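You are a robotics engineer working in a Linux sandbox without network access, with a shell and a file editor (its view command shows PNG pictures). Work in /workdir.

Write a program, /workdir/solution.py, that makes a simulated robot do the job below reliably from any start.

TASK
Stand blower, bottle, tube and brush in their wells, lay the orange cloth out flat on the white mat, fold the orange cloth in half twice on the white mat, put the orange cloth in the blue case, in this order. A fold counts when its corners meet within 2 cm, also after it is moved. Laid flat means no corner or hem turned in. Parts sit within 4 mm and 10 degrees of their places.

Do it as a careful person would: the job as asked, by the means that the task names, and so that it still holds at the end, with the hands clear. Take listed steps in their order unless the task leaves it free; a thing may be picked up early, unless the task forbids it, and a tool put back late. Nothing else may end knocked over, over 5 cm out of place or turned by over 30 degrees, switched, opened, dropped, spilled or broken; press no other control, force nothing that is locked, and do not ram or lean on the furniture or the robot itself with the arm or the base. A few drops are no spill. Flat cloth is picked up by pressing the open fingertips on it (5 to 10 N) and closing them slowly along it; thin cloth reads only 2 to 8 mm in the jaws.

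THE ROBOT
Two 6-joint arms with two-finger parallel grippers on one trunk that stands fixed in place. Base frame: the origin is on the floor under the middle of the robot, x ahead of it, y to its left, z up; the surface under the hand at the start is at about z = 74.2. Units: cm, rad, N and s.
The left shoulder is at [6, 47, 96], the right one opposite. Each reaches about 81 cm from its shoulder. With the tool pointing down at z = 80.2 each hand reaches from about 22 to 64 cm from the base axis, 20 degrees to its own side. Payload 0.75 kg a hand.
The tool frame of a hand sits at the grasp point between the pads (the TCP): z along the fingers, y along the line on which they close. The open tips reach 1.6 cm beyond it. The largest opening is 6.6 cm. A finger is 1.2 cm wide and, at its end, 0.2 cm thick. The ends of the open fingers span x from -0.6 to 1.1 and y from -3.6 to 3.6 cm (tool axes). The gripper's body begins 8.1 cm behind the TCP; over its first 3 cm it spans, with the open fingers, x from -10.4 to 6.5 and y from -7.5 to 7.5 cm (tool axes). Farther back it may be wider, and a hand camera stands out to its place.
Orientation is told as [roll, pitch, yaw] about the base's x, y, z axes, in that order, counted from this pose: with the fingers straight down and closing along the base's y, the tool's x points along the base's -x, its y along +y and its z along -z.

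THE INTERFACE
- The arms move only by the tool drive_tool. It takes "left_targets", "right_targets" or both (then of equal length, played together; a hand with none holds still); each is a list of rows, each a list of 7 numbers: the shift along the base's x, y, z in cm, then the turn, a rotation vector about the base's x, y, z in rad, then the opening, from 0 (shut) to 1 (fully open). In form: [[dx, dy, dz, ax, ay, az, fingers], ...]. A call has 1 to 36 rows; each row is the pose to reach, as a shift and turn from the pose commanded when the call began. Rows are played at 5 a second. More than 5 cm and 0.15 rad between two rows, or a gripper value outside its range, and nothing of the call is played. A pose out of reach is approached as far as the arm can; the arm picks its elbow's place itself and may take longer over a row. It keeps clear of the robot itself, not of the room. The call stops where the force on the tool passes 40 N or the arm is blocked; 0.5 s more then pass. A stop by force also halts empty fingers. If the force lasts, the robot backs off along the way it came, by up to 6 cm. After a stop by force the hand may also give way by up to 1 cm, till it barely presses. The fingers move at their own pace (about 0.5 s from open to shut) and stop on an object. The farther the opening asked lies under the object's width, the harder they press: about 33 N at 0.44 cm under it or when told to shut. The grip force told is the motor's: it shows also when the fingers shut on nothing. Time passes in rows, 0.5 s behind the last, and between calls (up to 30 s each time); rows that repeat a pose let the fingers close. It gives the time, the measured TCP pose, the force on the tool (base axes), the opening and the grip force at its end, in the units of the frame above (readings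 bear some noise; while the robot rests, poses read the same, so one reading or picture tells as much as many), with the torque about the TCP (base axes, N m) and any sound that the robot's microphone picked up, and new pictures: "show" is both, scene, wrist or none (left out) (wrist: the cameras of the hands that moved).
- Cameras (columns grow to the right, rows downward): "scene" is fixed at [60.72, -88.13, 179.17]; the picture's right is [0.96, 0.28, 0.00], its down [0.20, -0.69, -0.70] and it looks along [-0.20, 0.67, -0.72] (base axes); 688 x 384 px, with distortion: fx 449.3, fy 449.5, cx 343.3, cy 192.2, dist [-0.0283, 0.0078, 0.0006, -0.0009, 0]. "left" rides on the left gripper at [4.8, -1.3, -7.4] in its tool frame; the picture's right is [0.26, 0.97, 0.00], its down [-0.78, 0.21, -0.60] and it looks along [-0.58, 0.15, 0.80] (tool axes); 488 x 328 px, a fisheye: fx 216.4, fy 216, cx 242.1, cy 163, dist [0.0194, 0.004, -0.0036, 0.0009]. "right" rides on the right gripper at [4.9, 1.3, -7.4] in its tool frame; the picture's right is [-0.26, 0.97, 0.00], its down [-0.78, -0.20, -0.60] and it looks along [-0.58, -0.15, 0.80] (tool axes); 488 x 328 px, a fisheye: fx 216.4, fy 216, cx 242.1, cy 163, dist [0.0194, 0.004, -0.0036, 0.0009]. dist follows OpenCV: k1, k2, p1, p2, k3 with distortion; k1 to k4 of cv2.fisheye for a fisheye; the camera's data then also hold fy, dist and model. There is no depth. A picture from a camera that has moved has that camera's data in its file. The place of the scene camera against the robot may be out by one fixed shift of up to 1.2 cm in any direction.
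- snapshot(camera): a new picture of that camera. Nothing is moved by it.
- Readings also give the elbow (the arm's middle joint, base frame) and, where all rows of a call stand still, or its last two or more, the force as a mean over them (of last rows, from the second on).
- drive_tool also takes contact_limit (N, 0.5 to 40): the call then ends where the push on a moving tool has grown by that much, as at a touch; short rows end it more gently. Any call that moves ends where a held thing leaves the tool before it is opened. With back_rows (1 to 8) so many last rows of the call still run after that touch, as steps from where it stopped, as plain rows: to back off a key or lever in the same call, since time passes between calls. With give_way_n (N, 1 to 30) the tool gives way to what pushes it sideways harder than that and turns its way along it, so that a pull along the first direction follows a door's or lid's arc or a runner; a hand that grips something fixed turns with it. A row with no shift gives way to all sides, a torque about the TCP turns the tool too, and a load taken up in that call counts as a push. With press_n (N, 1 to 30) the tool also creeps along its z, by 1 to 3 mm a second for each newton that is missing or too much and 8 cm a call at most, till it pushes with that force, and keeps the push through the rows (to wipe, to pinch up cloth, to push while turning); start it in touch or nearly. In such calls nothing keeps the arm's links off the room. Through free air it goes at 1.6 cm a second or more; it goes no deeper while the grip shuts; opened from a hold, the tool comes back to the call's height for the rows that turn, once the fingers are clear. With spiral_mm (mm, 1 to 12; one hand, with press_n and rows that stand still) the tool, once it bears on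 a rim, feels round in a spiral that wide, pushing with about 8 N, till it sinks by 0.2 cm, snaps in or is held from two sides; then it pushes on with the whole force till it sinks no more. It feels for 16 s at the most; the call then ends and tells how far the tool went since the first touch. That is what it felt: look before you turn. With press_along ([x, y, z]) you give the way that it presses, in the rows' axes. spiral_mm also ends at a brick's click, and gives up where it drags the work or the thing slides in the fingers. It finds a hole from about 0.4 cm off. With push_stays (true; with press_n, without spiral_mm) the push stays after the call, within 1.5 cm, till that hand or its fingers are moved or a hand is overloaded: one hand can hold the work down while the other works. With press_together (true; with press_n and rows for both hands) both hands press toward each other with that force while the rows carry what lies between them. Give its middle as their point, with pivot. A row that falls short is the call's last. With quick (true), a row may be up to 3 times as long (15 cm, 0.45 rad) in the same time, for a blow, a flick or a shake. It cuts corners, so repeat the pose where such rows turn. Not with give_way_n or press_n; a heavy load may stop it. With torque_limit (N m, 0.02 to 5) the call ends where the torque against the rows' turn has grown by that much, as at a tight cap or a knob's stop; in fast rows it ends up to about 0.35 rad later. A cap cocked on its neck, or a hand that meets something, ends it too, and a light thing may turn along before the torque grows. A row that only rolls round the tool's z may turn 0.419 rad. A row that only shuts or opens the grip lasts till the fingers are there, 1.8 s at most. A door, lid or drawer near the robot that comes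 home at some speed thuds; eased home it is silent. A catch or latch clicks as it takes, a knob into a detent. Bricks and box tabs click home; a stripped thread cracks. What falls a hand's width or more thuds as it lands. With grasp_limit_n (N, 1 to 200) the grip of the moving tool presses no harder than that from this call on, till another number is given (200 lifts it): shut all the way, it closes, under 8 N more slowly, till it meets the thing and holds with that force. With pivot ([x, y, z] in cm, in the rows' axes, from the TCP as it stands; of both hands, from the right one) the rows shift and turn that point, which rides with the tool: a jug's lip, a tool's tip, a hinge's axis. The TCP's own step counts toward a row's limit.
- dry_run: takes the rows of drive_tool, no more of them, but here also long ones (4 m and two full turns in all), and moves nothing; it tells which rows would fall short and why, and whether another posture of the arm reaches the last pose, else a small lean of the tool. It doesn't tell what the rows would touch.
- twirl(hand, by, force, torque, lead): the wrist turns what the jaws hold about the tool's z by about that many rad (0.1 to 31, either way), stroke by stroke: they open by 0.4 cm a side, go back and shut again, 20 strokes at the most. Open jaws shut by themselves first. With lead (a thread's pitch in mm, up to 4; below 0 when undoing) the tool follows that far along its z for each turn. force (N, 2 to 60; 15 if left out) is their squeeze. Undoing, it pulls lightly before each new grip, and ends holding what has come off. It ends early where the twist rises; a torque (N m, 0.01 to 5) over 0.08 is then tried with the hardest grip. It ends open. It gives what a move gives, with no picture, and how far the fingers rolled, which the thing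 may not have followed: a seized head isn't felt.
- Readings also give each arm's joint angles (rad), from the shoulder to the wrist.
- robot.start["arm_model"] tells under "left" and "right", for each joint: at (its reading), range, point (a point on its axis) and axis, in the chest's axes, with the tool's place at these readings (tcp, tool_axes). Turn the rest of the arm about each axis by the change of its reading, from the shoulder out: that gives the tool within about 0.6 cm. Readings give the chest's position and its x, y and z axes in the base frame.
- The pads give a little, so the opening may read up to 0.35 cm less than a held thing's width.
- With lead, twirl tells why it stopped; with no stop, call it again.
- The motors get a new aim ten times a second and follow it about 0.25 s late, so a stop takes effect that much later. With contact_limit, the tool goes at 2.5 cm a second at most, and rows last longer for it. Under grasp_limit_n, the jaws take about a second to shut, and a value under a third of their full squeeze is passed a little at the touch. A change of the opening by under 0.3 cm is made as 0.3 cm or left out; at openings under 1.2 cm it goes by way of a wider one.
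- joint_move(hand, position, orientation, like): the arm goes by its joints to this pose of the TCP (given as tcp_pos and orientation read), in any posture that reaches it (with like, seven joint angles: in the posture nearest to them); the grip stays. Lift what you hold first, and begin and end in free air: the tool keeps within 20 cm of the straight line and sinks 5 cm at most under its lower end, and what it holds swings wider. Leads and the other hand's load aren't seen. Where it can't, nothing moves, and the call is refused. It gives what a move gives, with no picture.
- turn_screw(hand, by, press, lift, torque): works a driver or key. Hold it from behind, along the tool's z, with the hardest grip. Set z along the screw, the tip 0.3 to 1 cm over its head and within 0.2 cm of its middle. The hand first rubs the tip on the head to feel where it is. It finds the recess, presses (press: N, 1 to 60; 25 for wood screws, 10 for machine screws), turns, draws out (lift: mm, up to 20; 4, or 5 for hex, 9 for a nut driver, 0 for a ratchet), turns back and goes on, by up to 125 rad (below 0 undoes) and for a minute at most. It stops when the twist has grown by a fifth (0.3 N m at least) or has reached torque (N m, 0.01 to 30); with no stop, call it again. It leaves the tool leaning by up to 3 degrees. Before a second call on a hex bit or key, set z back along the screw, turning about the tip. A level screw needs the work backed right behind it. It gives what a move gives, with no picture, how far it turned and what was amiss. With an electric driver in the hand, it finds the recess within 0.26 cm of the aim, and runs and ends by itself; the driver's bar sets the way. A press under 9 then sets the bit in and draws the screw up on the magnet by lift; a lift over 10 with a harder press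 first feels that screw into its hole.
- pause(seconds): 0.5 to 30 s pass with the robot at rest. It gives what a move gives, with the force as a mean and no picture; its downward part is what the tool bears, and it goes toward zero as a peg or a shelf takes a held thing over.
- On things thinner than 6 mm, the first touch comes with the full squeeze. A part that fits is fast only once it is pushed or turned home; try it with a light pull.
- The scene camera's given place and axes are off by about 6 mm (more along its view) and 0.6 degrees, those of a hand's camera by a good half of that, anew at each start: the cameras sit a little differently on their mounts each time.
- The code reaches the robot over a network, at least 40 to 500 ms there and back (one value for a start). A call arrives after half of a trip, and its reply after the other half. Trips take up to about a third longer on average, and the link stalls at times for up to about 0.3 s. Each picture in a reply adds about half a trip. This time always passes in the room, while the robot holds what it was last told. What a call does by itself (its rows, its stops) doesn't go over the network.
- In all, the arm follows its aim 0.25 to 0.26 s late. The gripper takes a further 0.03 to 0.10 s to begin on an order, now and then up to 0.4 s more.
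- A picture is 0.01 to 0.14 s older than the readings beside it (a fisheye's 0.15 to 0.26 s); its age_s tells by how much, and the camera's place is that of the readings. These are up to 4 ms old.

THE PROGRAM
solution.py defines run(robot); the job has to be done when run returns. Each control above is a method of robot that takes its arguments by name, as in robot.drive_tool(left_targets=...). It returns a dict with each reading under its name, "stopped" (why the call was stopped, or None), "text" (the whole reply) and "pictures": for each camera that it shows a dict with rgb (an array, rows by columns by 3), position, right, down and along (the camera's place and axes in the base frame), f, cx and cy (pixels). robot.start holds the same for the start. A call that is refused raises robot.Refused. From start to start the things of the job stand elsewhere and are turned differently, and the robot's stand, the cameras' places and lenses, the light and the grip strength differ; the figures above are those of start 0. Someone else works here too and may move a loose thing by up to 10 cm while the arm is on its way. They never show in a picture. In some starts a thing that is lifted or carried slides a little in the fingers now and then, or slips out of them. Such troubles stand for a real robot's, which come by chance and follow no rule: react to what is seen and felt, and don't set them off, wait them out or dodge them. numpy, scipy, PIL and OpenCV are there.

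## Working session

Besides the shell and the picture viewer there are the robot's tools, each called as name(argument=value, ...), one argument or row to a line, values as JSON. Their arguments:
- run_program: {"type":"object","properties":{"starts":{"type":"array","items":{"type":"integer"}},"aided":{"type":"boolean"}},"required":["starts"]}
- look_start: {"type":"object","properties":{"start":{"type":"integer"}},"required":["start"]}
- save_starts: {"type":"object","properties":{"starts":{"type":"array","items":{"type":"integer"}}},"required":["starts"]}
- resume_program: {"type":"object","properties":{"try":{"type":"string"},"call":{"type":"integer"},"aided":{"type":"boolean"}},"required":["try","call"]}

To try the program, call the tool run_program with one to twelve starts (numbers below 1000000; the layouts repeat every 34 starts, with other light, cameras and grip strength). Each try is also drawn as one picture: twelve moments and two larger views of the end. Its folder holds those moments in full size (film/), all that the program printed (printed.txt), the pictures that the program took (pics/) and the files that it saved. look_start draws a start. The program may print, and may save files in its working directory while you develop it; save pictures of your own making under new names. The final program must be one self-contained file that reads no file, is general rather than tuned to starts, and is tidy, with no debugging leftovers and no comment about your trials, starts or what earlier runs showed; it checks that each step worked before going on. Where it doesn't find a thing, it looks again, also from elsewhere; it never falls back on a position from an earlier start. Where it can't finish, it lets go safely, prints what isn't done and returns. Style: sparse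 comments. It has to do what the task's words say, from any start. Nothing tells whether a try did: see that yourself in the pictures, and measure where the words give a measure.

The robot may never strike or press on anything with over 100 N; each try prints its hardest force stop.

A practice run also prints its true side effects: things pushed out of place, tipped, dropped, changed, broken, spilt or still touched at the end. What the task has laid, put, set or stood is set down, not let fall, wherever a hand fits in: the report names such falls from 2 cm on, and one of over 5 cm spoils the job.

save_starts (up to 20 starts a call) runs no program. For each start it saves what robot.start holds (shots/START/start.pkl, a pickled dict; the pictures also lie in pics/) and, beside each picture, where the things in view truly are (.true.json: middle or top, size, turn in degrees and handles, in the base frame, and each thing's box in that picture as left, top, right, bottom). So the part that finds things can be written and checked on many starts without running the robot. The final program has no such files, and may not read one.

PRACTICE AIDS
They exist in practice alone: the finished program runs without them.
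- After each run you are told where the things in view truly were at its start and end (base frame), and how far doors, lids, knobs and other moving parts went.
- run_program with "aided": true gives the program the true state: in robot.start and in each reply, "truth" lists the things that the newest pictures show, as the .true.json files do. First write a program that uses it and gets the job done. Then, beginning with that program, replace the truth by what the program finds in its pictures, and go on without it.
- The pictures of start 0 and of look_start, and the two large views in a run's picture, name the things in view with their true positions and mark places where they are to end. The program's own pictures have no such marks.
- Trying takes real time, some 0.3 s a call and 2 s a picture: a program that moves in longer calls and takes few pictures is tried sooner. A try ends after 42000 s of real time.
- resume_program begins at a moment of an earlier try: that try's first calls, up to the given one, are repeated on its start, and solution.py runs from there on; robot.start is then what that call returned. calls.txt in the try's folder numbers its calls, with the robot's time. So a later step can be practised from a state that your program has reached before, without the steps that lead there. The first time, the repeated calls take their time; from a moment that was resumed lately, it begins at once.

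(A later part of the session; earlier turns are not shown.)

```bash
cd /workdir; python3 both.py
```

```text
runs/101_start3
SEEN 0 VARIANT {}
SEEN 0 666.5 area 852 True (1.0, 75.1) 0:0.93*3 1:0.71*0 2:0.79*1 3:0.77*2
  down [ 0.13 -0.16  0.52 74.4  11.9 ] [ 0.11  0.17 -0.39 74.33  9.5 ]
  closing None [(0.25, 17.0), (0.25, 17.1)]
  pinched mid [46.07  5.91] 0:(12.9 -15.2 0.2) 1:(12.9 14.5 0.4) 2:(-13.1 15.1 0.4) 3:(-12.8 -14.4 0.1) pairs [29.6  26.01 29.6  25.71 39.93 38.68] [(0.25, 17.4), (0.25, 17.0)] top 76.5
SEEN 1 699.3 area 430 True (0.51, 75.7) 0:0.75*3 1:0.81 2:0.75 3:0.77*1
  half     0:(-10.6 -12.0 0.1) 1:(-11.3 17.7 0.1) 2:(-11.9 18.0 0.4) 3:(-10.8 -11.5 0.1) max 30.0 [6.6, 6.6] R (-2.7 -12.3 24.3) L (-2.3 18.9 24.5) top 75.7 [51.3, -19.9]
  down [ 0.34 -0.32 -1.53 74.85  6.2 ]
  down [ 0.05  0.15 -1.66 74.86  7.1 ]
  closing None [(0.33, 8.2)]
  pinched mid [32.49  8.53] 0:(1.0 -14.9 0.1) 1:(-0.6 14.5 0.1) 2:(-1.2 14.6 0.4) 3:(0.8 -14.3 0.1) pairs [29.44  0.68 28.97  0.63 29.58 28.83] [(0.33, 8.4)] top 76.2
  pinched  0:(-9.9 -12.4 0.1) 1:(-11.5 17.0 0.1) 2:(-12.1 17.1 0.4) 3:(-10.1 -11.8 0.1) max 29.6 [0.33, 6.6] R (-12.7 -43.9 26.6) L (1.5 -9.5 0.6) top 76.2 [51.3, -19.9]
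  corner [-10.15 -12.32]
  in       0:(-10.6 -12.0 0.1) 1:(-11.5 17.0 0.1) 2:(-12.1 17.2 0.4) 3:(-10.7 -11.3 0.3) max 29.2 [0.25, 6.6] R (-4.8 -6.8 2.8) L (0.1 -8.6 4.2) top 79.2 [51.3, -19.9]
  shut     0:(-11.1 -12.7 0.1) 1:(-11.1 17.0 0.1) 2:(-11.7 17.2 0.4) 3:(-11.0 -12.1 1.5) max 29.9 [0.25, 0.17] R (-9.1 -10.2 1.5) L (1.4 -10.1 3.1) top 78.1 [51.3, -19.9]
  held [3.41 5.21] [ 2.04 -1.26 -1.33  2.17 -2.68 -0.78]
  corner [-10.87 -12.74]
  in       0:(-10.4 -12.8 0.1) 1:(-11.1 17.0 0.1) 2:(-11.7 17.2 0.4) 3:(-10.2 -12.3 0.4) max 30.0 [0.25, 6.6] R (-4.0 -7.2 2.7) L (1.2 -9.0 6.1) top 81.2 [51.3, -20.0]
  shut     0:(-9.1 -12.3 3.2) 1:(-11.1 16.4 0.1) 2:(-11.7 16.6 0.4) 3:(-9.3 -12.1 3.2) max 29.2 [0.25, 0.2] R (-10.0 -10.5 1.6) L (1.4 -10.2 3.1) top 78.1 [51.3, -20.0]
  held [-0.68 -2.98] [-0.61  0.01 -2.34 -0.8  -0.14 -2.49]
  corner [ -9.88 -13.11]
  in       0:(-9.7 -13.2 0.1) 1:(-11.1 16.4 0.1) 2:(-11.7 16.6 0.4) 3:(-9.7 -12.6 0.3) max 29.9 [0.25, 6.6] R (-3.4 -7.8 2.7) L (1.4 -8.9 3.8) top 78.8 [51.3, -20.0]
  shut     0:(-9.6 -12.1 3.1) 1:(-11.1 16.4 0.1) 2:(-11.7 16.6 0.4) 3:(-10.0 -11.7 3.1) max 28.9 [0.25, 0.25] R (-9.0 -10.7 1.9) L (1.4 -9.9 2.9) top 77.8 [51.3, -20.0]
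  held [0.78 1.34] [ 1.05  0.24 -1.55  0.67 -0.05 -1.86]
FAILED 802.9 Traceback (most recent call last):
  File "solution.py", line 2430, in record
    try: body(c)
         ~~~~^^^
  File "solution.py", line 2740, in body
    c.second_fold(ol); log('CALL',c.ncalls); twist(c,show(c)); drag_stow(c,show(c)); show(c)
    ~~~~~~~~~~~~~^^^^
  File "solution.py", line 2133, in second_fold
    self.take_edge(edge, 2.4, 1.3, is_held)
    ~~~~~~~~~~~~~~^^^^^^^^^^^^^^^^^^^^^^^^^
  File "solution.py", line 2113, in take_edge
    raise Lost("not all layers came between the fingers")
<run_path>.Lost: not all layers came between the fingers
```

View /workdir/v/a.png

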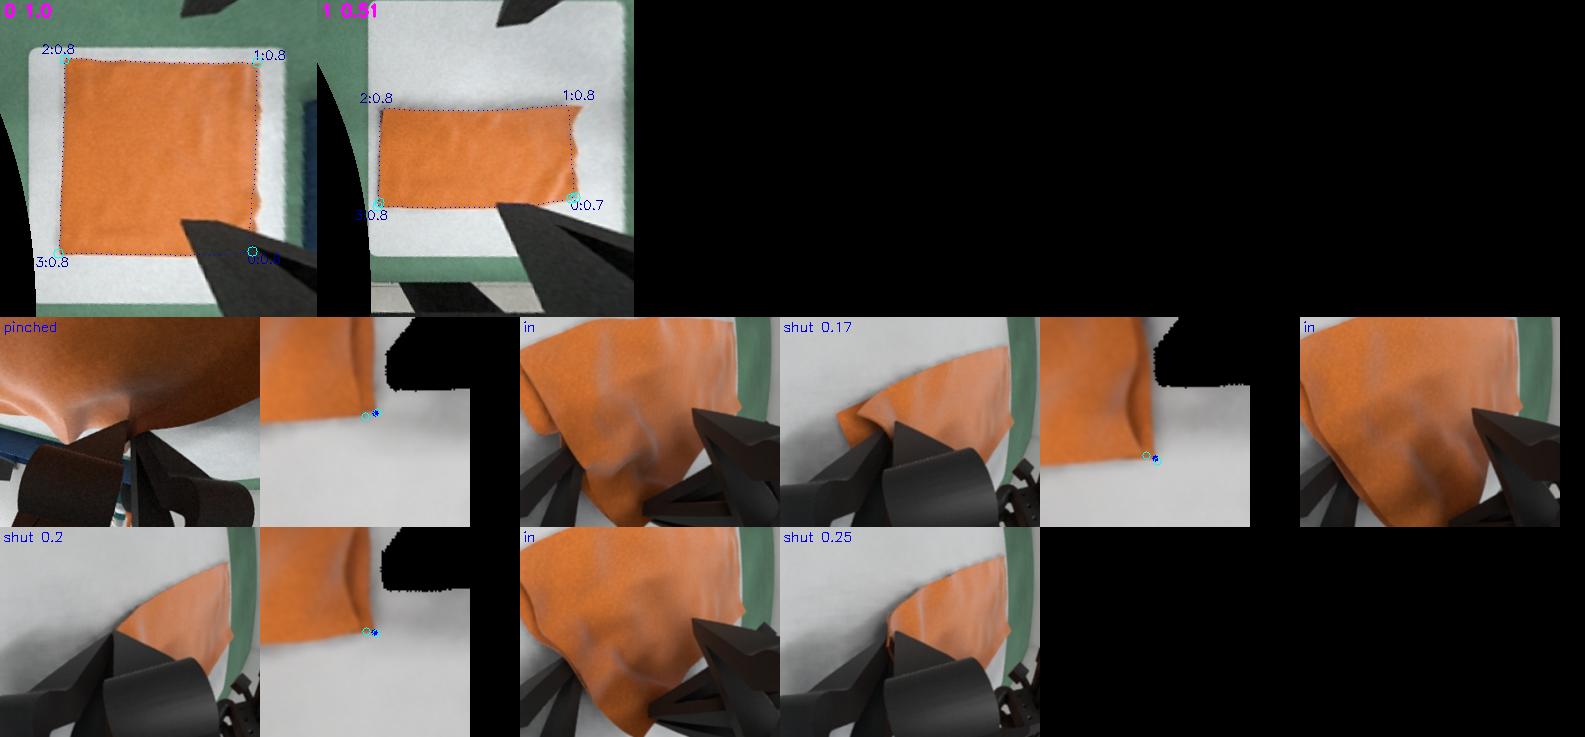

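```bash
cd /workdir; tail -50 runs/100_start3/calls.txt | cut -c1-110
```

```text
435 753.9 s snapshot
436 757.4 s drive_tool
437 757.5 s snapshot
438 760.0 s drive_tool
439 760.0 s snapshot
440 762.1 s drive_tool
441 762.2 s snapshot
442 763.6 s drive_tool
443 765.0 s drive_tool
444 768.3 s drive_tool
445 769.6 s drive_tool
446 771.6 s drive_tool
447 773.5 s drive_tool
448 773.5 s snapshot
449 778.5 s drive_tool
450 778.6 s snapshot
451 778.7 s snapshot
452 782.6 s drive_tool
453 786.7 s drive_tool
454 786.8 s snapshot
455 788.5 s drive_tool
456 789.7 s drive_tool
457 791.3 s drive_tool
458 793.5 s drive_tool
459 795.1 s pause
460 795.2 s snapshot
461 799.5 s drive_tool
462 799.6 s snapshot
463 799.8 s snapshot
464 799.9 s snapshot
465 807.8 s drive_tool
466 807.9 s snapshot
467 808.1 s snapshot
468 813.3 s drive_tool
469 813.4 s snapshot
470 813.5 s snapshot
471 815.2 s drive_tool
472 818.2 s drive_tool
473 819.2 s drive_tool
474 822.4 s drive_tool
475 822.5 s snapshot
476 823.6 s drive_tool
477 827.2 s drive_tool
478 827.3 s snapshot
479 828.6 s drive_tool
480 832.6 s drive_tool
481 832.7 s snapshot
482 833.8 s drive_tool
483 837.2 s drive_tool
484 837.2 s snapshot
```

```bash
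cd /workdir; python3 - <<'EOF'
s=open('src/g_fold.py').read()
s=s.replace("for lift in (4.5, 6, 3.5):","for lift, inset in ((5.5, inset), (6.5, inset + 0.9), (5, inset + 1.3)):")
s=s.replace("gate = (left.tip - edge.loose) @ edge.along - 1\n","gate = (left.tip - edge.loose) @ edge.along + 0.5\n")
s=s.replace("edge.under(gate - 2.5, 2.3, 0.3), step=0.8)","edge.under(gate - 4, 2.3, 0.3), step=0.8)")
s=s.replace("0.9 < held[0] < 3.2 and 1.2 < held[1] < 3.8","0.7 < held[0] < 3.2 and 1.0 < held[1] < 3.8")
open('src/g_fold.py','w').write(s)
e=open('e55.py').read()
e=e[:e.index('def run(robot)')]+'''def run(robot):
    e=Exp(robot,'/workdir/runs/029_start3/packed'); V.update(popq()); log('SEEN 0 VARIANT',V)
    def show(c):
        o=seen(c,27); return o
    def body(c):
        c.case=Case(*c.case.place+[-.2,-.6,0]); c.cloth_at=c.mat.point(-2,-4)
        globals()[V.get('turn','twist')](c,show(c)); drag_stow(c,show(c)); show(c)
    record(e.c,robot,body)
'''
open('e56.py','w').write(e)
EOF
./build.sh e56.py; echo '[{},{},{}]' > queue.json
```

```text
(no output)
```

resume_program(
  try="100_start3",
  call=451,
  aided=true,
)

```text
start 3: the program ran to its end; ended at 864 s after 55 calls; force stops 0; side effects: none; picture: runs/102_start3/film.png
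truly, at the start (base frame, cm): black air blower middle [65.7, 27.0, 79.4], turned -166.0 degrees; white spray bottle middle [56.9, 35.1, 79.1], turned 154.0 degrees; yellow swab tube middle [44.6, 55.5, 78.2], turned 93.0 degrees; red keyboard brush middle [54.5, 29.1, 78.6], turned -87.0 degrees; orange cloth middle [31.4, 35.8, 75.7], its own corners [[27.6, 35.3, 74.1], [34.2, 29.2, 74.1], [34.2, 30.2, 76.7], [34.9, 48.3, 74.2]], 24% lying open; white mat top [43.5, 6.0, 74.2], turned -90.0 degrees; blue case top [37.0, -27.5, 74.4], turned -90.0 degrees; blue case middle [40.2, -27.5, 75.5], turned -90.0 degrees
truly, at the end (base frame, cm): black air blower middle [51.3, -20.0, 79.8], turned 76.0 degrees; white spray bottle middle [51.5, -26.3, 79.5], turned 95.0 degrees; yellow swab tube middle [51.3, -31.7, 78.6], turned 29.0 degrees; red keyboard brush middle [51.4, -36.7, 79.0], turned -136.0 degrees; orange cloth middle [35.7, -28.0, 75.1], its own corners [[44.4, -32.9, 74.7], [44.6, -33.5, 74.6], [43.3, -34.1, 74.5], [42.3, -29.4, 75.1]], 26% lying open; white mat top [43.5, 6.0, 74.2], turned -90.0 degrees; blue case top [36.7, -28.0, 74.4], turned -90.0 degrees; blue case middle [40.0, -28.0, 75.5], turned -90.0 degrees
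```

```bash
cd /workdir; python3 both.py
```

```text
runs/102_start3
SEEN 0 VARIANT {}
SEEN 0 780.2 area 225 True (0.27, 76.3) 0:0.10*1 1:0.26 2:0.82 3:0.78
   sides [15.45 14.51 15.05 15.3 ] [1.01 0.82 0.34 0.3 ] 0.26 pairs [0.68 1.35 1.07 0.73 1.12 1.39] own [[34.9, -5.5, 74.6], [34.8, -6.1, 74.3], [33.9, -5.1, 74.3], [34.8, -4.8, 74.8]] open 0.27 top 76.3
reach 55.76 3.14
  down [-0.   -0.07  0.01 74.54  6.2 ]
  down     0:(-8.6 -11.5 0.4) 1:(-8.7 -12.1 0.1) 2:(-9.6 -11.1 0.1) 3:(-8.7 -10.8 0.6) max 1.4 [6.4, 6.38] R (-12.6 -43.7 26.5) L (-2.9 -2.9 0.3) top 76.3 [51.3, -20.0]
  tw0      0:(-1.8 -12.2 0.4) 1:(-1.6 -12.8 0.1) 2:(-3.0 -12.6 0.1) 3:(-2.2 -11.6 0.6) max 1.4 [6.4, 6.38] R (-12.6 -43.7 26.5) L (-3.1 -1.9 0.4) top 76.6 [51.3, -20.0]
None [ 5.6 -3.1  4.8] 0.5
  tw1      0:(2.5 -10.0 0.5) 1:(2.9 -10.7 0.4) 2:(1.5 -11.2 0.1) 3:(2.6 -7.6 0.6) max 3.8 [6.4, 6.38] R (-12.6 -43.7 26.5) L (-4.3 -1.1 0.4) top 77.0 [51.3, -20.0]
None [ 5.  -3.6  5.1] 1.83
  tw2      0:(5.2 -6.8 0.6) 1:(5.6 -7.6 0.6) 2:(4.6 -8.6 0.1) 3:(3.3 -1.9 0.6) max 6.8 [6.4, 6.38] R (-12.6 -43.7 26.5) L (-5.5 -0.7 0.5) top 78.1 [51.3, -20.0]
None [ 2.  -5.9  4.1] 3.0
  tw3      0:(5.6 2.8 0.6) 1:(6.5 2.3 0.7) 2:(6.4 0.9 0.1) 3:(0.7 5.1 0.6) max 7.1 [6.4, 6.38] R (-12.6 -43.7 26.5) L (-6.6 -0.2 0.5) top 78.1 [51.3, -20.0]
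None [ 2.2 -7.2  3.8] 3.3
  TURNED   0:(5.6 2.8 0.6) 1:(6.5 2.4 0.6) 2:(6.4 1.0 0.1) 3:(0.8 5.2 0.6) max 7.0 [6.4, 6.38] R (-12.6 -43.7 26.5) L (-6.5 0.2 7.0) top 77.5 [51.3, -20.0]
SEEN 1 808.9 area 218 True (0.27, 77.5) 0:0.86 1:0.46 2:0.09*2 3:0.73
   sides [15.17 14.72 15.05 14.54] [0.85 1.01 0.49 0.2 ] 0.43 pairs [0.98 1.49 7.02 5.37 2.03 6.35] own [[49.1, 8.8, 74.8], [50.0, 8.4, 74.8], [49.9, 7.0, 74.3], [44.3, 11.2, 74.8]] open 0.27 top 77.5
lean [ 0.24  0.23 -0.94]
  down [ 0.15  0.37  1.83 74.65  6.7 ]
  closing None [(0.68, 19.4)]
  pinched mid [47.92  9.41] 0:(0.8 0.8 2.4) 1:(1.6 -0.4 1.9) 2:(1.3 -1.9 0.1) 3:(-3.6 1.7 0.9) pairs [1.53 2.36 6.13 4.73 3.58 5.7 ] [(0.68, 19.0)] top 77.5
   pinch   0:(5.3 4.1 2.4) 1:(6.1 2.9 1.9) 2:(5.8 1.4 0.1) 3:(0.9 5.0 0.9) max 6.1 [6.4, 0.68] R (-0.7 -0.1 0.5) L (-12.6 32.2 26.4) top 77.5 [51.3, -20.0]
   raised  0:(3.9 4.2 7.8) 1:(4.5 1.4 6.0) 2:(3.4 0.4 5.0) 3:(0.7 4.7 4.9) max 5.2 [6.4, 0.65] R (-2.6 0.4 6.5) L (-12.6 32.2 26.4) top 83.2 [51.3, -20.0]
   dragged 0:(0.9 -18.6 7.4) 1:(-0.9 -21.6 6.1) 2:(-2.6 -21.7 5.3) 3:(-2.0 -16.7 4.8) max 5.2 [6.4, 0.6] R (-6.8 -17.6 8.0) L (-12.6 32.2 26.4) top 86.0 [51.3, -20.0]
   wall    0:(1.0 -29.1 7.6) 1:(-0.5 -31.0 5.1) 2:(-2.3 -30.8 4.4) 3:(-1.9 -25.9 5.8) max 5.3 [6.4, 0.6] R (-6.8 -28.1 8.2) L (-12.6 32.2 26.4) top 86.3 [51.3, -20.0]
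   over    0:(0.8 -35.4 5.4) 1:(-0.7 -37.6 3.4) 2:(-2.4 -37.4 2.6) 3:(-1.9 -32.0 3.3) max 5.7 [6.4, 0.6] R (-6.9 -33.9 5.9) L (-12.6 32.2 26.4) top 83.9 [51.3, -20.0]
   in      0:(0.9 -38.9 0.8) 1:(0.8 -39.5 0.3) 2:(-0.7 -40.1 0.3) 3:(-2.0 -34.9 1.7) max 5.6 [6.4, 0.53] R (-6.6 -38.2 2.2) L (-12.6 32.2 26.4) top 79.3 [51.3, -20.0]
  STOWED   0:(0.9 -38.9 0.5) 1:(1.1 -39.5 0.4) 2:(-0.2 -40.1 0.3) 3:(-1.2 -35.4 0.9) max 4.8 [6.4, 1.95] R (-6.7 -40.7 11.8) L (-12.6 32.2 26.4) top 77.8 [51.3, -20.0]
SEEN 2 863.4 area 226 True (0.26, 77.8) 0:0.34 1:0.44*1 2:0.21 3:0.78
   sides [15.42 14.77 15.26 14.95] [0.81 0.5  0.81 0.18] 0.54 pairs [0.64 1.44 4.84 4.1  1.64 4.73] own [[44.4, -32.9, 74.7], [44.6, -33.5, 74.6], [43.3, -34.1, 74.5], [42.3, -29.4, 75.1]] open 0.26 top 77.8
```

View /workdir/v/a.png

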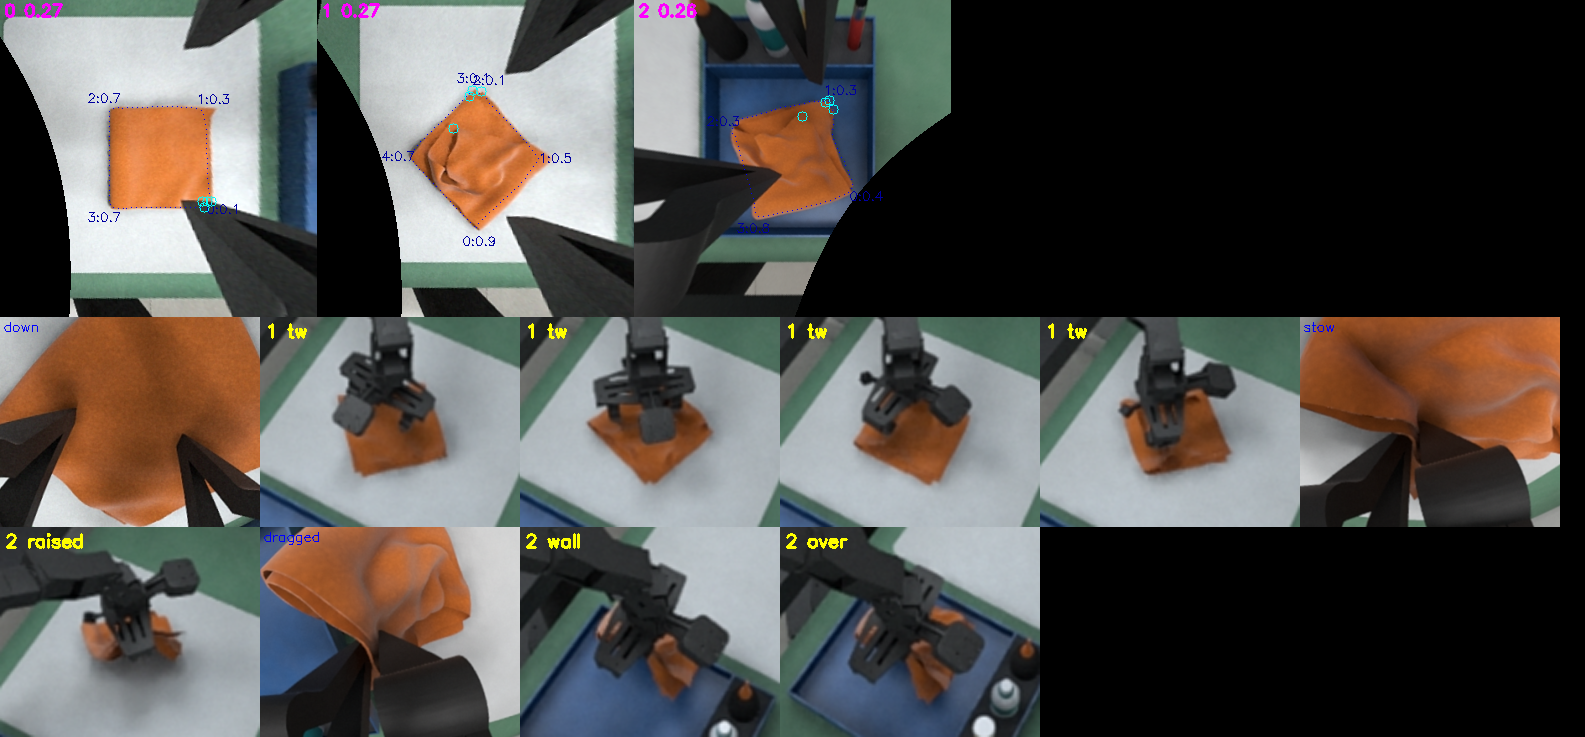

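```bash
cd /workdir; python3 - <<'EOF'
e=open('e56.py').read()
e=e.replace("globals()[V.get('turn','twist')](c,show(c)); drag_stow","drag_stow")
e=e.replace("grip = Grip((near_right + far_right) / 2 + 1.6 * inward, bearing(inward), 5.8, 2.9 * inward, slope=0.03)",
"f=V.get('f',4.5); w=f+1.3; grip = Grip(near_right + V.get('a',.5)*(far_right-near_right) + (f-w/2) * inward, bearing(inward), w, w/2 * inward, slope=V.get('slope',0.03))")
open('e56.py','w').write(e)
EOF
./build.sh e56.py; echo '[{},{"slope":0.06,"f":3.8,"a":0.4},{}]' > queue.json
```

```text
(no output)
```

resume_program(
  try="100_start3",
  call=451,
  aided=true,
)

```text
start 3: the program ran to its end; ended at 834 s after 35 calls; force stops 0; side effects: none; picture: runs/103_start3/film.png
truly, at the start (base frame, cm): black air blower middle [65.7, 27.0, 79.4], turned -166.0 degrees; white spray bottle middle [56.9, 35.1, 79.1], turned 154.0 degrees; yellow swab tube middle [44.6, 55.5, 78.2], turned 93.0 degrees; red keyboard brush middle [54.5, 29.1, 78.6], turned -87.0 degrees; orange cloth middle [31.4, 35.8, 75.7], its own corners [[27.6, 35.3, 74.1], [34.2, 29.2, 74.1], [34.2, 30.2, 76.7], [34.9, 48.3, 74.2]], 24% lying open; white mat top [43.5, 6.0, 74.2], turned -90.0 degrees; blue case top [37.0, -27.5, 74.4], turned -90.0 degrees; blue case middle [40.2, -27.5, 75.5], turned -90.0 degrees
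truly, at the end (base frame, cm): black air blower middle [51.3, -20.0, 79.8], turned 76.0 degrees; white spray bottle middle [51.5, -26.3, 79.5], turned 95.0 degrees; yellow swab tube middle [51.3, -31.7, 78.6], turned 29.0 degrees; red keyboard brush middle [51.4, -36.7, 79.0], turned -136.0 degrees; orange cloth middle [36.4, -26.3, 75.3], its own corners [[30.7, -35.0, 74.5], [32.0, -33.3, 74.5], [25.7, -19.1, 75.8], [30.6, -34.2, 74.9]], 33% lying open; white mat top [43.5, 6.0, 74.2], turned -90.0 degrees; blue case top [36.7, -28.0, 74.4], turned -90.0 degrees; blue case middle [40.0, -28.0, 75.5], turned -90.0 degrees
```

resume_program(
  try="100_start3",
  call=451,
  aided=true,
)

```text
start 3: the program ran to its end; ended at 834 s after 35 calls; force stops 0; side effects: none; picture: runs/104_start3/film.png
truly, at the start (base frame, cm): black air blower middle [65.7, 27.0, 79.4], turned -166.0 degrees; white spray bottle middle [56.9, 35.1, 79.1], turned 154.0 degrees; yellow swab tube middle [44.6, 55.5, 78.2], turned 93.0 degrees; red keyboard brush middle [54.5, 29.1, 78.6], turned -87.0 degrees; orange cloth middle [31.4, 35.8, 75.7], its own corners [[27.6, 35.3, 74.1], [34.2, 29.2, 74.1], [34.2, 30.2, 76.7], [34.9, 48.3, 74.2]], 24% lying open; white mat top [43.5, 6.0, 74.2], turned -90.0 degrees; blue case top [37.0, -27.5, 74.4], turned -90.0 degrees; blue case middle [40.2, -27.5, 75.5], turned -90.0 degrees
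truly, at the end (base frame, cm): black air blower middle [51.3, -20.0, 79.8], turned 76.0 degrees; white spray bottle middle [51.5, -26.3, 79.5], turned 95.0 degrees; yellow swab tube middle [51.3, -31.7, 78.6], turned 29.0 degrees; red keyboard brush middle [51.4, -36.7, 79.0], turned -136.0 degrees; orange cloth middle [37.9, -27.7, 75.0], its own corners [[32.3, -35.6, 75.4], [32.8, -35.4, 74.8], [31.7, -34.5, 74.5], [32.2, -34.9, 75.6]], 25% lying open; white mat top [43.5, 6.0, 74.2], turned -90.0 degrees; blue case top [36.7, -28.0, 74.4], turned -90.0 degrees; blue case middle [40.0, -28.0, 75.5], turned -90.0 degrees
```

```bash
cd /workdir; cat > last.sh <<'EOF'
#!/bin/bash
# last.sh N : logs and stacked pictures of the last N runs
i=0; for d in $(ls runs | tail -$1); do python3 both.py $d | cut -c1-175 | sed -e 's/ L (.*top/ top/' | grep -v "pinched mid"; cp v/a.png v/p$i.png; i=$((i+1)); done
python3 -c "
import cv2,numpy as np
P=[cv2.imread(f'v/p{i}.png') for i in range($1)]; W=max(p.shape[1] for p in P)
cv2.imwrite('v/a.png',np.vstack([cv2.copyMakeBorder(x,0,0,0,W-x.shape[1],0) for x in P]))"
EOF
chmod +x last.sh; ./last.sh 2
```

```text
runs/103_start3
SEEN 0 VARIANT {}
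SEEN 0 780.2 area 225 True (0.27, 76.3) 0:0.11*1 1:0.17 2:0.83 3:0.74
   sides [15.35 14.55 15.1  15.3 ] [0.92 0.81 0.34 0.35] 0.26 pairs [0.68 1.35 1.07 0.73 1.12 1.39] own [[34.9, -5.5, 74.6], [34.8, -6.1, 74.3], [33.9, -5.1, 74.3], [34.8, -4.
lean [ 0.  0. -1.]
  down [ 0.09  0.08  1.85 74.43  7.1 ]
  closing None [(0.9, 32.2)]
   pinch   0:(-6.6 -10.8 2.9) 1:(-6.1 -11.7 0.9) 2:(-7.4 -11.1 0.7) 3:(-6.8 -10.2 2.7) max 2.4 [6.4, 0.9] R (-1.3 -7.2 0.3) top 78.3 [51.3, -20.0]
   raised  0:(-8.3 -8.7 8.6) 1:(-5.5 -10.7 4.2) 2:(-9.5 -10.8 0.1) 3:(-8.5 -8.3 8.1) max 8.8 [6.4, 0.78] R (-2.1 -6.3 6.6) top 84.1 [51.3, -20.0]
   dragged 0:(-13.1 -17.8 10.9) 1:(-9.6 -21.5 3.9) 2:(-17.6 -10.8 0.1) 3:(-13.4 -17.5 10.1) max 13.9 [6.4, 0.78] R (-6.8 -17.7 8.2) top 85.9 [51.3, -20.0]
   wall    0:(-12.7 -29.0 11.0) 1:(-10.1 -29.6 3.2) 2:(-18.5 -18.7 0.4) 3:(-13.0 -28.7 10.1) max 15.9 [6.4, 0.78] R (-6.5 -27.9 8.4) top 85.6 [51.3, -20.0]
   over    0:(-13.1 -34.9 8.3) 1:(-10.3 -36.5 0.7) 2:(-17.8 -24.3 2.4) 3:(-13.4 -34.7 7.5) max 14.4 [6.4, 0.78] R (-6.8 -34.0 5.8) top 82.9 [51.3, -20.0]
   in      0:(-11.8 -41.1 0.9) 1:(-11.5 -39.3 0.3) 2:(-17.8 -25.1 1.6) 3:(-12.8 -40.2 2.2) max 17.1 [6.4, 0.35] R (-6.7 -38.0 1.9) top 79.0 [51.3, -20.0]
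  STOWED   0:(-12.8 -41.0 0.3) 1:(-11.5 -39.3 0.3) 2:(-17.8 -25.1 1.6) 3:(-12.9 -40.2 0.7) max 16.7 [6.4, 2.0] R (-6.9 -40.7 11.5) top 78.8 [51.3, -20.0]
SEEN 1 833.7 area 307 False (0.33, 78.8) 0:0.59*0 1:0.79 2:0.20 3:0.51 4:0.49
   sides [21.34 15.   19.25 23.14] [8.28 0.42 0.46 1.95] 7.21 pairs [ 2.14 15.59 15.9   0.9  16.72  1.71] own [[30.7, -35.0, 74.5], [32.0, -33.3, 74.5], [25.7, -19.1, 75.8], [

runs/104_start3
SEEN 0 VARIANT {'slope': 0.06, 'f': 3.8, 'a': 0.4}
SEEN 0 780.2 area 225 True (0.27, 76.3) 0:0.13*1 1:0.17 2:0.83 3:0.68
   sides [15.34 14.55 15.09 15.3 ] [0.92 0.82 0.34 0.36] 0.26 pairs [0.68 1.35 1.07 0.73 1.12 1.39] own [[34.9, -5.5, 74.6], [34.8, -6.1, 74.3], [33.9, -5.1, 74.3], [34.8, -4.
lean [ 0.  0. -1.]
  down [-0.1   0.04  3.58 74.28 10.6 ]
  closing None [(0.35, 33.2)]
   pinch   0:(-7.0 -10.6 2.8) 1:(-6.0 -10.3 2.9) 2:(-6.7 -10.3 2.1) 3:(-7.5 -10.1 2.6) max 1.5 [6.4, 0.35] R (-3.0 -8.1 0.2) top 77.4 [51.3, -20.0]
   raised  0:(-8.7 -8.4 9.7) 1:(-7.4 -8.8 9.2) 2:(-7.7 -8.8 8.2) 3:(-8.6 -8.1 9.4) max 1.8 [6.4, 0.35] R (-3.6 -7.0 7.0) top 84.1 [51.3, -20.0]
   dragged 0:(-11.9 -18.9 11.0) 1:(-10.7 -19.3 10.5) 2:(-11.0 -19.3 9.4) 3:(-11.9 -18.6 10.7) max 1.9 [6.4, 0.35] R (-6.9 -17.8 8.1) top 85.3 [51.3, -20.0]
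   wall    0:(-11.5 -29.0 11.3) 1:(-10.4 -29.5 10.6) 2:(-10.7 -29.4 9.5) 3:(-11.6 -28.7 10.9) max 2.0 [6.4, 0.35] R (-6.6 -27.8 8.3) top 85.5 [51.3, -20.0]
   over    0:(-11.7 -35.2 8.7) 1:(-10.5 -35.6 8.1) 2:(-11.0 -35.5 6.9) 3:(-11.7 -34.9 8.4) max 2.0 [6.4, 0.35] R (-6.8 -34.1 5.7) top 83.0 [51.3, -20.0]
   in      0:(-11.2 -40.9 3.7) 1:(-10.3 -40.7 3.3) 2:(-10.7 -40.0 2.4) 3:(-11.2 -40.4 3.7) max 1.7 [6.4, 0.35] R (-6.7 -38.1 2.1) top 79.0 [51.3, -20.0]
  STOWED   0:(-11.2 -41.6 1.2) 1:(-10.7 -41.4 0.6) 2:(-11.8 -40.5 0.3) 3:(-11.3 -40.9 1.4) max 1.5 [6.4, 2.0] R (-6.9 -40.6 11.6) top 77.3 [51.3, -20.0]
SEEN 1 833.6 area 234 True (0.25, 77.3) 0:0.83*1 1:0.86 2:0.58 3:0.86
   sides [15.31 15.73 15.55 14.64] [0.47 0.48 0.65 0.27] 0.23 pairs [0.81 1.45 1.27 0.73 1.54 1.12] own [[32.3, -35.6, 75.4], [32.8, -35.4, 74.8], [31.7, -34.5, 74.5], [32.2, 
```

View /workdir/v/a.png

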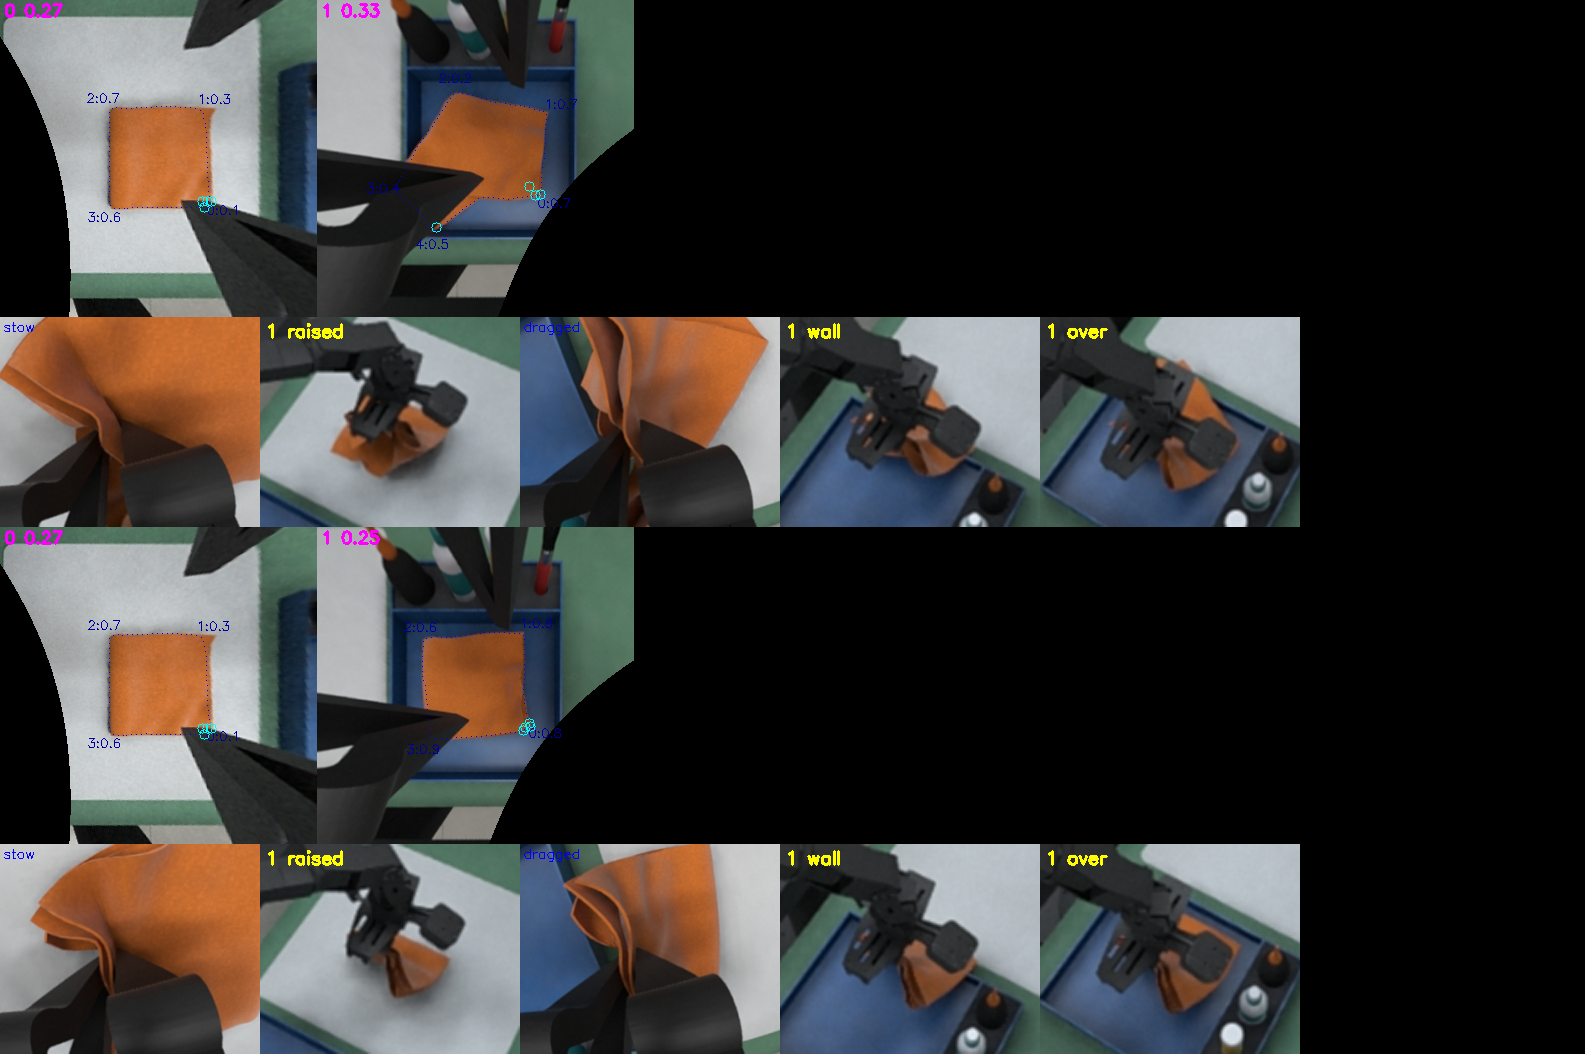

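```bash
cd /workdir; sed -i "s/; snap(self,'wall')//; s/; snap(self,'over')//; s/snap(self,'raised')/wide(self,'raised',arm)/" e56.py; ./build.sh e56.py; echo '[{"slope":0.08,"f":3.0,"a":0.35},{"slope":0.06,"f":3.8,"a":0.5},{"slope":0.1,"f":2.5,"a":0.45},{"slope":0.06,"f":4.5,"a":0.3}]' > queue.json
```

```text
(no output)
```

resume_program(
  try="100_start3",
  call=451,
  aided=true,
)

```text
start 3: the program ran to its end; ended at 833 s after 33 calls; force stops 0; side effects: none; picture: runs/105_start3/film.png
truly, at the start (base frame, cm): black air blower middle [65.7, 27.0, 79.4], turned -166.0 degrees; white spray bottle middle [56.9, 35.1, 79.1], turned 154.0 degrees; yellow swab tube middle [44.6, 55.5, 78.2], turned 93.0 degrees; red keyboard brush middle [54.5, 29.1, 78.6], turned -87.0 degrees; orange cloth middle [31.4, 35.8, 75.7], its own corners [[27.6, 35.3, 74.1], [34.2, 29.2, 74.1], [34.2, 30.2, 76.7], [34.9, 48.3, 74.2]], 24% lying open; white mat top [43.5, 6.0, 74.2], turned -90.0 degrees; blue case top [37.0, -27.5, 74.4], turned -90.0 degrees; blue case middle [40.2, -27.5, 75.5], turned -90.0 degrees
truly, at the end (base frame, cm): black air blower middle [51.3, -20.0, 79.8], turned 76.0 degrees; white spray bottle middle [51.5, -26.3, 79.5], turned 95.0 degrees; yellow swab tube middle [51.3, -31.7, 78.6], turned 29.0 degrees; red keyboard brush middle [51.4, -36.7, 79.0], turned -136.0 degrees; orange cloth middle [37.1, -24.8, 75.3], its own corners [[32.4, -34.5, 74.6], [32.7, -34.5, 74.5], [25.0, -17.5, 77.4], [32.6, -34.2, 74.8]], 33% lying open; white mat top [43.5, 6.0, 74.2], turned -90.0 degrees; blue case top [36.7, -28.0, 74.4], turned -90.0 degrees; blue case middle [40.0, -28.0, 75.5], turned -90.0 degrees
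```

resume_program(
  try="100_start3",
  call=451,
  aided=true,
)

```text
start 3: the program ran to its end; ended at 834 s after 33 calls; force stops 0; side effects: none; picture: runs/106_start3/film.png
truly, at the start (base frame, cm): black air blower middle [65.7, 27.0, 79.4], turned -166.0 degrees; white spray bottle middle [56.9, 35.1, 79.1], turned 154.0 degrees; yellow swab tube middle [44.6, 55.5, 78.2], turned 93.0 degrees; red keyboard brush middle [54.5, 29.1, 78.6], turned -87.0 degrees; orange cloth middle [31.4, 35.8, 75.7], its own corners [[27.6, 35.3, 74.1], [34.2, 29.2, 74.1], [34.2, 30.2, 76.7], [34.9, 48.3, 74.2]], 24% lying open; white mat top [43.5, 6.0, 74.2], turned -90.0 degrees; blue case top [37.0, -27.5, 74.4], turned -90.0 degrees; blue case middle [40.2, -27.5, 75.5], turned -90.0 degrees
truly, at the end (base frame, cm): black air blower middle [51.3, -20.0, 79.8], turned 76.0 degrees; white spray bottle middle [51.5, -26.3, 79.5], turned 95.0 degrees; yellow swab tube middle [51.3, -31.7, 78.6], turned 29.0 degrees; red keyboard brush middle [51.4, -36.7, 79.0], turned -136.0 degrees; orange cloth middle [36.7, -27.9, 75.0], its own corners [[30.9, -35.5, 74.7], [29.9, -35.3, 74.8], [29.8, -34.3, 74.5], [30.2, -34.0, 75.0]], 27% lying open; white mat top [43.5, 6.0, 74.2], turned -90.0 degrees; blue case top [36.7, -28.0, 74.4], turned -90.0 degrees; blue case middle [40.0, -28.0, 75.5], turned -90.0 degrees
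```

resume_program(
  try="100_start3",
  call=451,
  aided=true,
)

```text
start 3: the program ran to its end; ended at 833 s after 33 calls; force stops 0; side effects: none; picture: runs/107_start3/film.png
truly, at the start (base frame, cm): black air blower middle [65.7, 27.0, 79.4], turned -166.0 degrees; white spray bottle middle [56.9, 35.1, 79.1], turned 154.0 degrees; yellow swab tube middle [44.6, 55.5, 78.2], turned 93.0 degrees; red keyboard brush middle [54.5, 29.1, 78.6], turned -87.0 degrees; orange cloth middle [31.4, 35.8, 75.7], its own corners [[27.6, 35.3, 74.1], [34.2, 29.2, 74.1], [34.2, 30.2, 76.7], [34.9, 48.3, 74.2]], 24% lying open; white mat top [43.5, 6.0, 74.2], turned -90.0 degrees; blue case top [37.0, -27.5, 74.4], turned -90.0 degrees; blue case middle [40.2, -27.5, 75.5], turned -90.0 degrees
truly, at the end (base frame, cm): black air blower middle [51.3, -20.0, 79.8], turned 76.0 degrees; white spray bottle middle [51.5, -26.3, 79.5], turned 95.0 degrees; yellow swab tube middle [51.3, -31.7, 78.6], turned 29.0 degrees; red keyboard brush middle [51.4, -36.7, 79.0], turned -136.0 degrees; orange cloth middle [36.3, -24.7, 75.3], its own corners [[30.7, -33.9, 74.6], [31.0, -34.0, 74.5], [24.9, -18.8, 77.5], [30.5, -33.0, 74.8]], 33% lying open; white mat top [43.5, 6.0, 74.2], turned -90.0 degrees; blue case top [36.7, -28.0, 74.4], turned -90.0 degrees; blue case middle [40.0, -28.0, 75.5], turned -90.0 degrees
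```

resume_program(
  try="100_start3",
  call=451,
  aided=true,
)

```text
start 3: the program ran to its end; ended at 833 s after 33 calls; force stops 0; side effects: none; picture: runs/108_start3/film.png
truly, at the start (base frame, cm): black air blower middle [65.7, 27.0, 79.4], turned -166.0 degrees; white spray bottle middle [56.9, 35.1, 79.1], turned 154.0 degrees; yellow swab tube middle [44.6, 55.5, 78.2], turned 93.0 degrees; red keyboard brush middle [54.5, 29.1, 78.6], turned -87.0 degrees; orange cloth middle [31.4, 35.8, 75.7], its own corners [[27.6, 35.3, 74.1], [34.2, 29.2, 74.1], [34.2, 30.2, 76.7], [34.9, 48.3, 74.2]], 24% lying open; white mat top [43.5, 6.0, 74.2], turned -90.0 degrees; blue case top [37.0, -27.5, 74.4], turned -90.0 degrees; blue case middle [40.2, -27.5, 75.5], turned -90.0 degrees
truly, at the end (base frame, cm): black air blower middle [51.3, -20.0, 79.8], turned 76.0 degrees; white spray bottle middle [51.5, -26.3, 79.5], turned 95.0 degrees; yellow swab tube middle [51.3, -31.7, 78.6], turned 29.0 degrees; red keyboard brush middle [51.4, -36.7, 79.0], turned -136.0 degrees; orange cloth middle [39.0, -27.5, 75.1], its own corners [[33.6, -35.2, 76.9], [34.2, -34.4, 74.8], [32.9, -33.5, 75.8], [34.0, -34.7, 77.1]], 26% lying open; white mat top [43.5, 6.0, 74.2], turned -90.0 degrees; blue case top [36.7, -28.0, 74.4], turned -90.0 degrees; blue case middle [40.0, -28.0, 75.5], turned -90.0 degrees
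```

```bash
cd /workdir; ./last.sh 4 | grep "VARI\|down\|pinch\|raised\|STOWED\|FAIL\|Lost"
```

```text
SEEN 0 VARIANT {'slope': 0.08, 'f': 3.0, 'a': 0.35}
  down [-0.01  0.09  4.75 74.36 10.7 ]
   pinch   0:(-7.7 -10.4 2.3) 1:(-6.6 -10.5 2.4) 2:(-9.0 -10.8 0.9) 3:(-7.9 -10.2 2.1) max 2.8 [6.4, 0.78] R (-3.8 -9.0 0.3) top 76.6 [51.3, -20.0]
   raised  0:(-8.7 -8.8 8.6) 1:(-7.5 -8.9 8.2) 2:(-10.7 -10.9 0.4) 3:(-8.5 -8.6 8.8) max 9.0 [6.4, 0.33] R (-4.3 -7.7 7.1) top 83.2 [51.3, -20.0]
  STOWED   0:(-11.1 -40.5 0.4) 1:(-10.8 -40.5 0.3) 2:(-18.5 -23.5 3.2) 3:(-10.9 -40.2 0.6) max 18.9 [6.4, 2.0] R (-6.9 -40.7 11.5) top 77.9 [51.3, -20.0]
SEEN 0 VARIANT {'slope': 0.06, 'f': 3.8, 'a': 0.5}
  down [ 0.04  0.    3.55 74.3  13.3 ]
   pinch   0:(-6.0 -9.8 4.3) 1:(-6.8 -11.9 1.0) 2:(-6.9 -11.3 0.1) 3:(-6.9 -10.0 3.7) max 4.5 [6.4, 0.4] R (-1.5 -8.0 0.3) top 78.5 [51.3, -20.0]
   raised  0:(-5.6 -4.4 10.9) 1:(-8.0 -9.6 8.1) 2:(-7.8 -9.8 6.9) 3:(-7.7 -3.8 9.7) max 7.1 [6.4, 0.4] R (-2.1 -6.9 7.1) top 85.1 [51.3, -20.0]
  STOWED   0:(-12.6 -41.5 0.5) 1:(-13.6 -41.3 0.6) 2:(-13.7 -40.3 0.3) 3:(-13.3 -40.0 0.8) max 1.7 [6.4, 2.0] R (-6.8 -40.7 11.6) top 76.8 [51.3, -20.0]
SEEN 0 VARIANT {'slope': 0.1, 'f': 2.5, 'a': 0.45}
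  down [ 0.13  0.23  6.4  74.43 10.7 ]
   pinch   0:(-8.0 -11.2 1.5) 1:(-7.7 -11.6 1.6) 2:(-9.2 -10.8 0.3) 3:(-8.2 -10.6 1.3) max 2.1 [6.4, 0.38] R (-2.2 -9.1 0.3) top 76.6 [51.3, -20.0]
   raised  0:(-9.0 -8.9 8.5) 1:(-8.9 -9.0 8.2) 2:(-10.9 -10.8 0.3) 3:(-9.0 -8.5 8.0) max 8.6 [6.4, 0.35] R (-2.8 -8.2 7.0) top 82.8 [51.3, -20.0]
  STOWED   0:(-12.8 -39.9 0.4) 1:(-12.5 -40.0 0.3) 2:(-18.6 -24.8 3.3) 3:(-13.0 -39.0 0.6) max 16.7 [6.4, 2.02] R (-6.9 -40.6 11.6) top 78.2 [51.3, -20.0]
SEEN 0 VARIANT {'slope': 0.06, 'f': 4.5, 'a': 0.3}
  down [ 0.01  0.05  3.51 74.38 11.6 ]
   pinch   0:(-8.0 -8.8 3.0) 1:(-6.5 -9.2 1.4) 2:(-7.6 -8.7 1.4) 3:(-7.9 -8.4 2.8) max 2.2 [6.4, 0.35] R (-4.6 -7.4 0.2) top 77.4 [51.3, -20.0]
   raised  0:(-8.9 -7.1 9.9) 1:(-7.6 -7.9 7.5) 2:(-8.5 -7.1 8.0) 3:(-8.5 -6.8 10.1) max 3.0 [6.4, 0.35] R (-5.1 -6.2 7.1) top 84.3 [51.3, -20.0]
  STOWED   0:(-9.9 -41.2 2.7) 1:(-9.3 -40.4 0.6) 2:(-10.6 -39.5 1.6) 3:(-9.5 -40.7 2.9) max 2.3 [6.4, 1.95] R (-7.0 -40.6 11.7) top 78.0 [51.3, -20.0]
```

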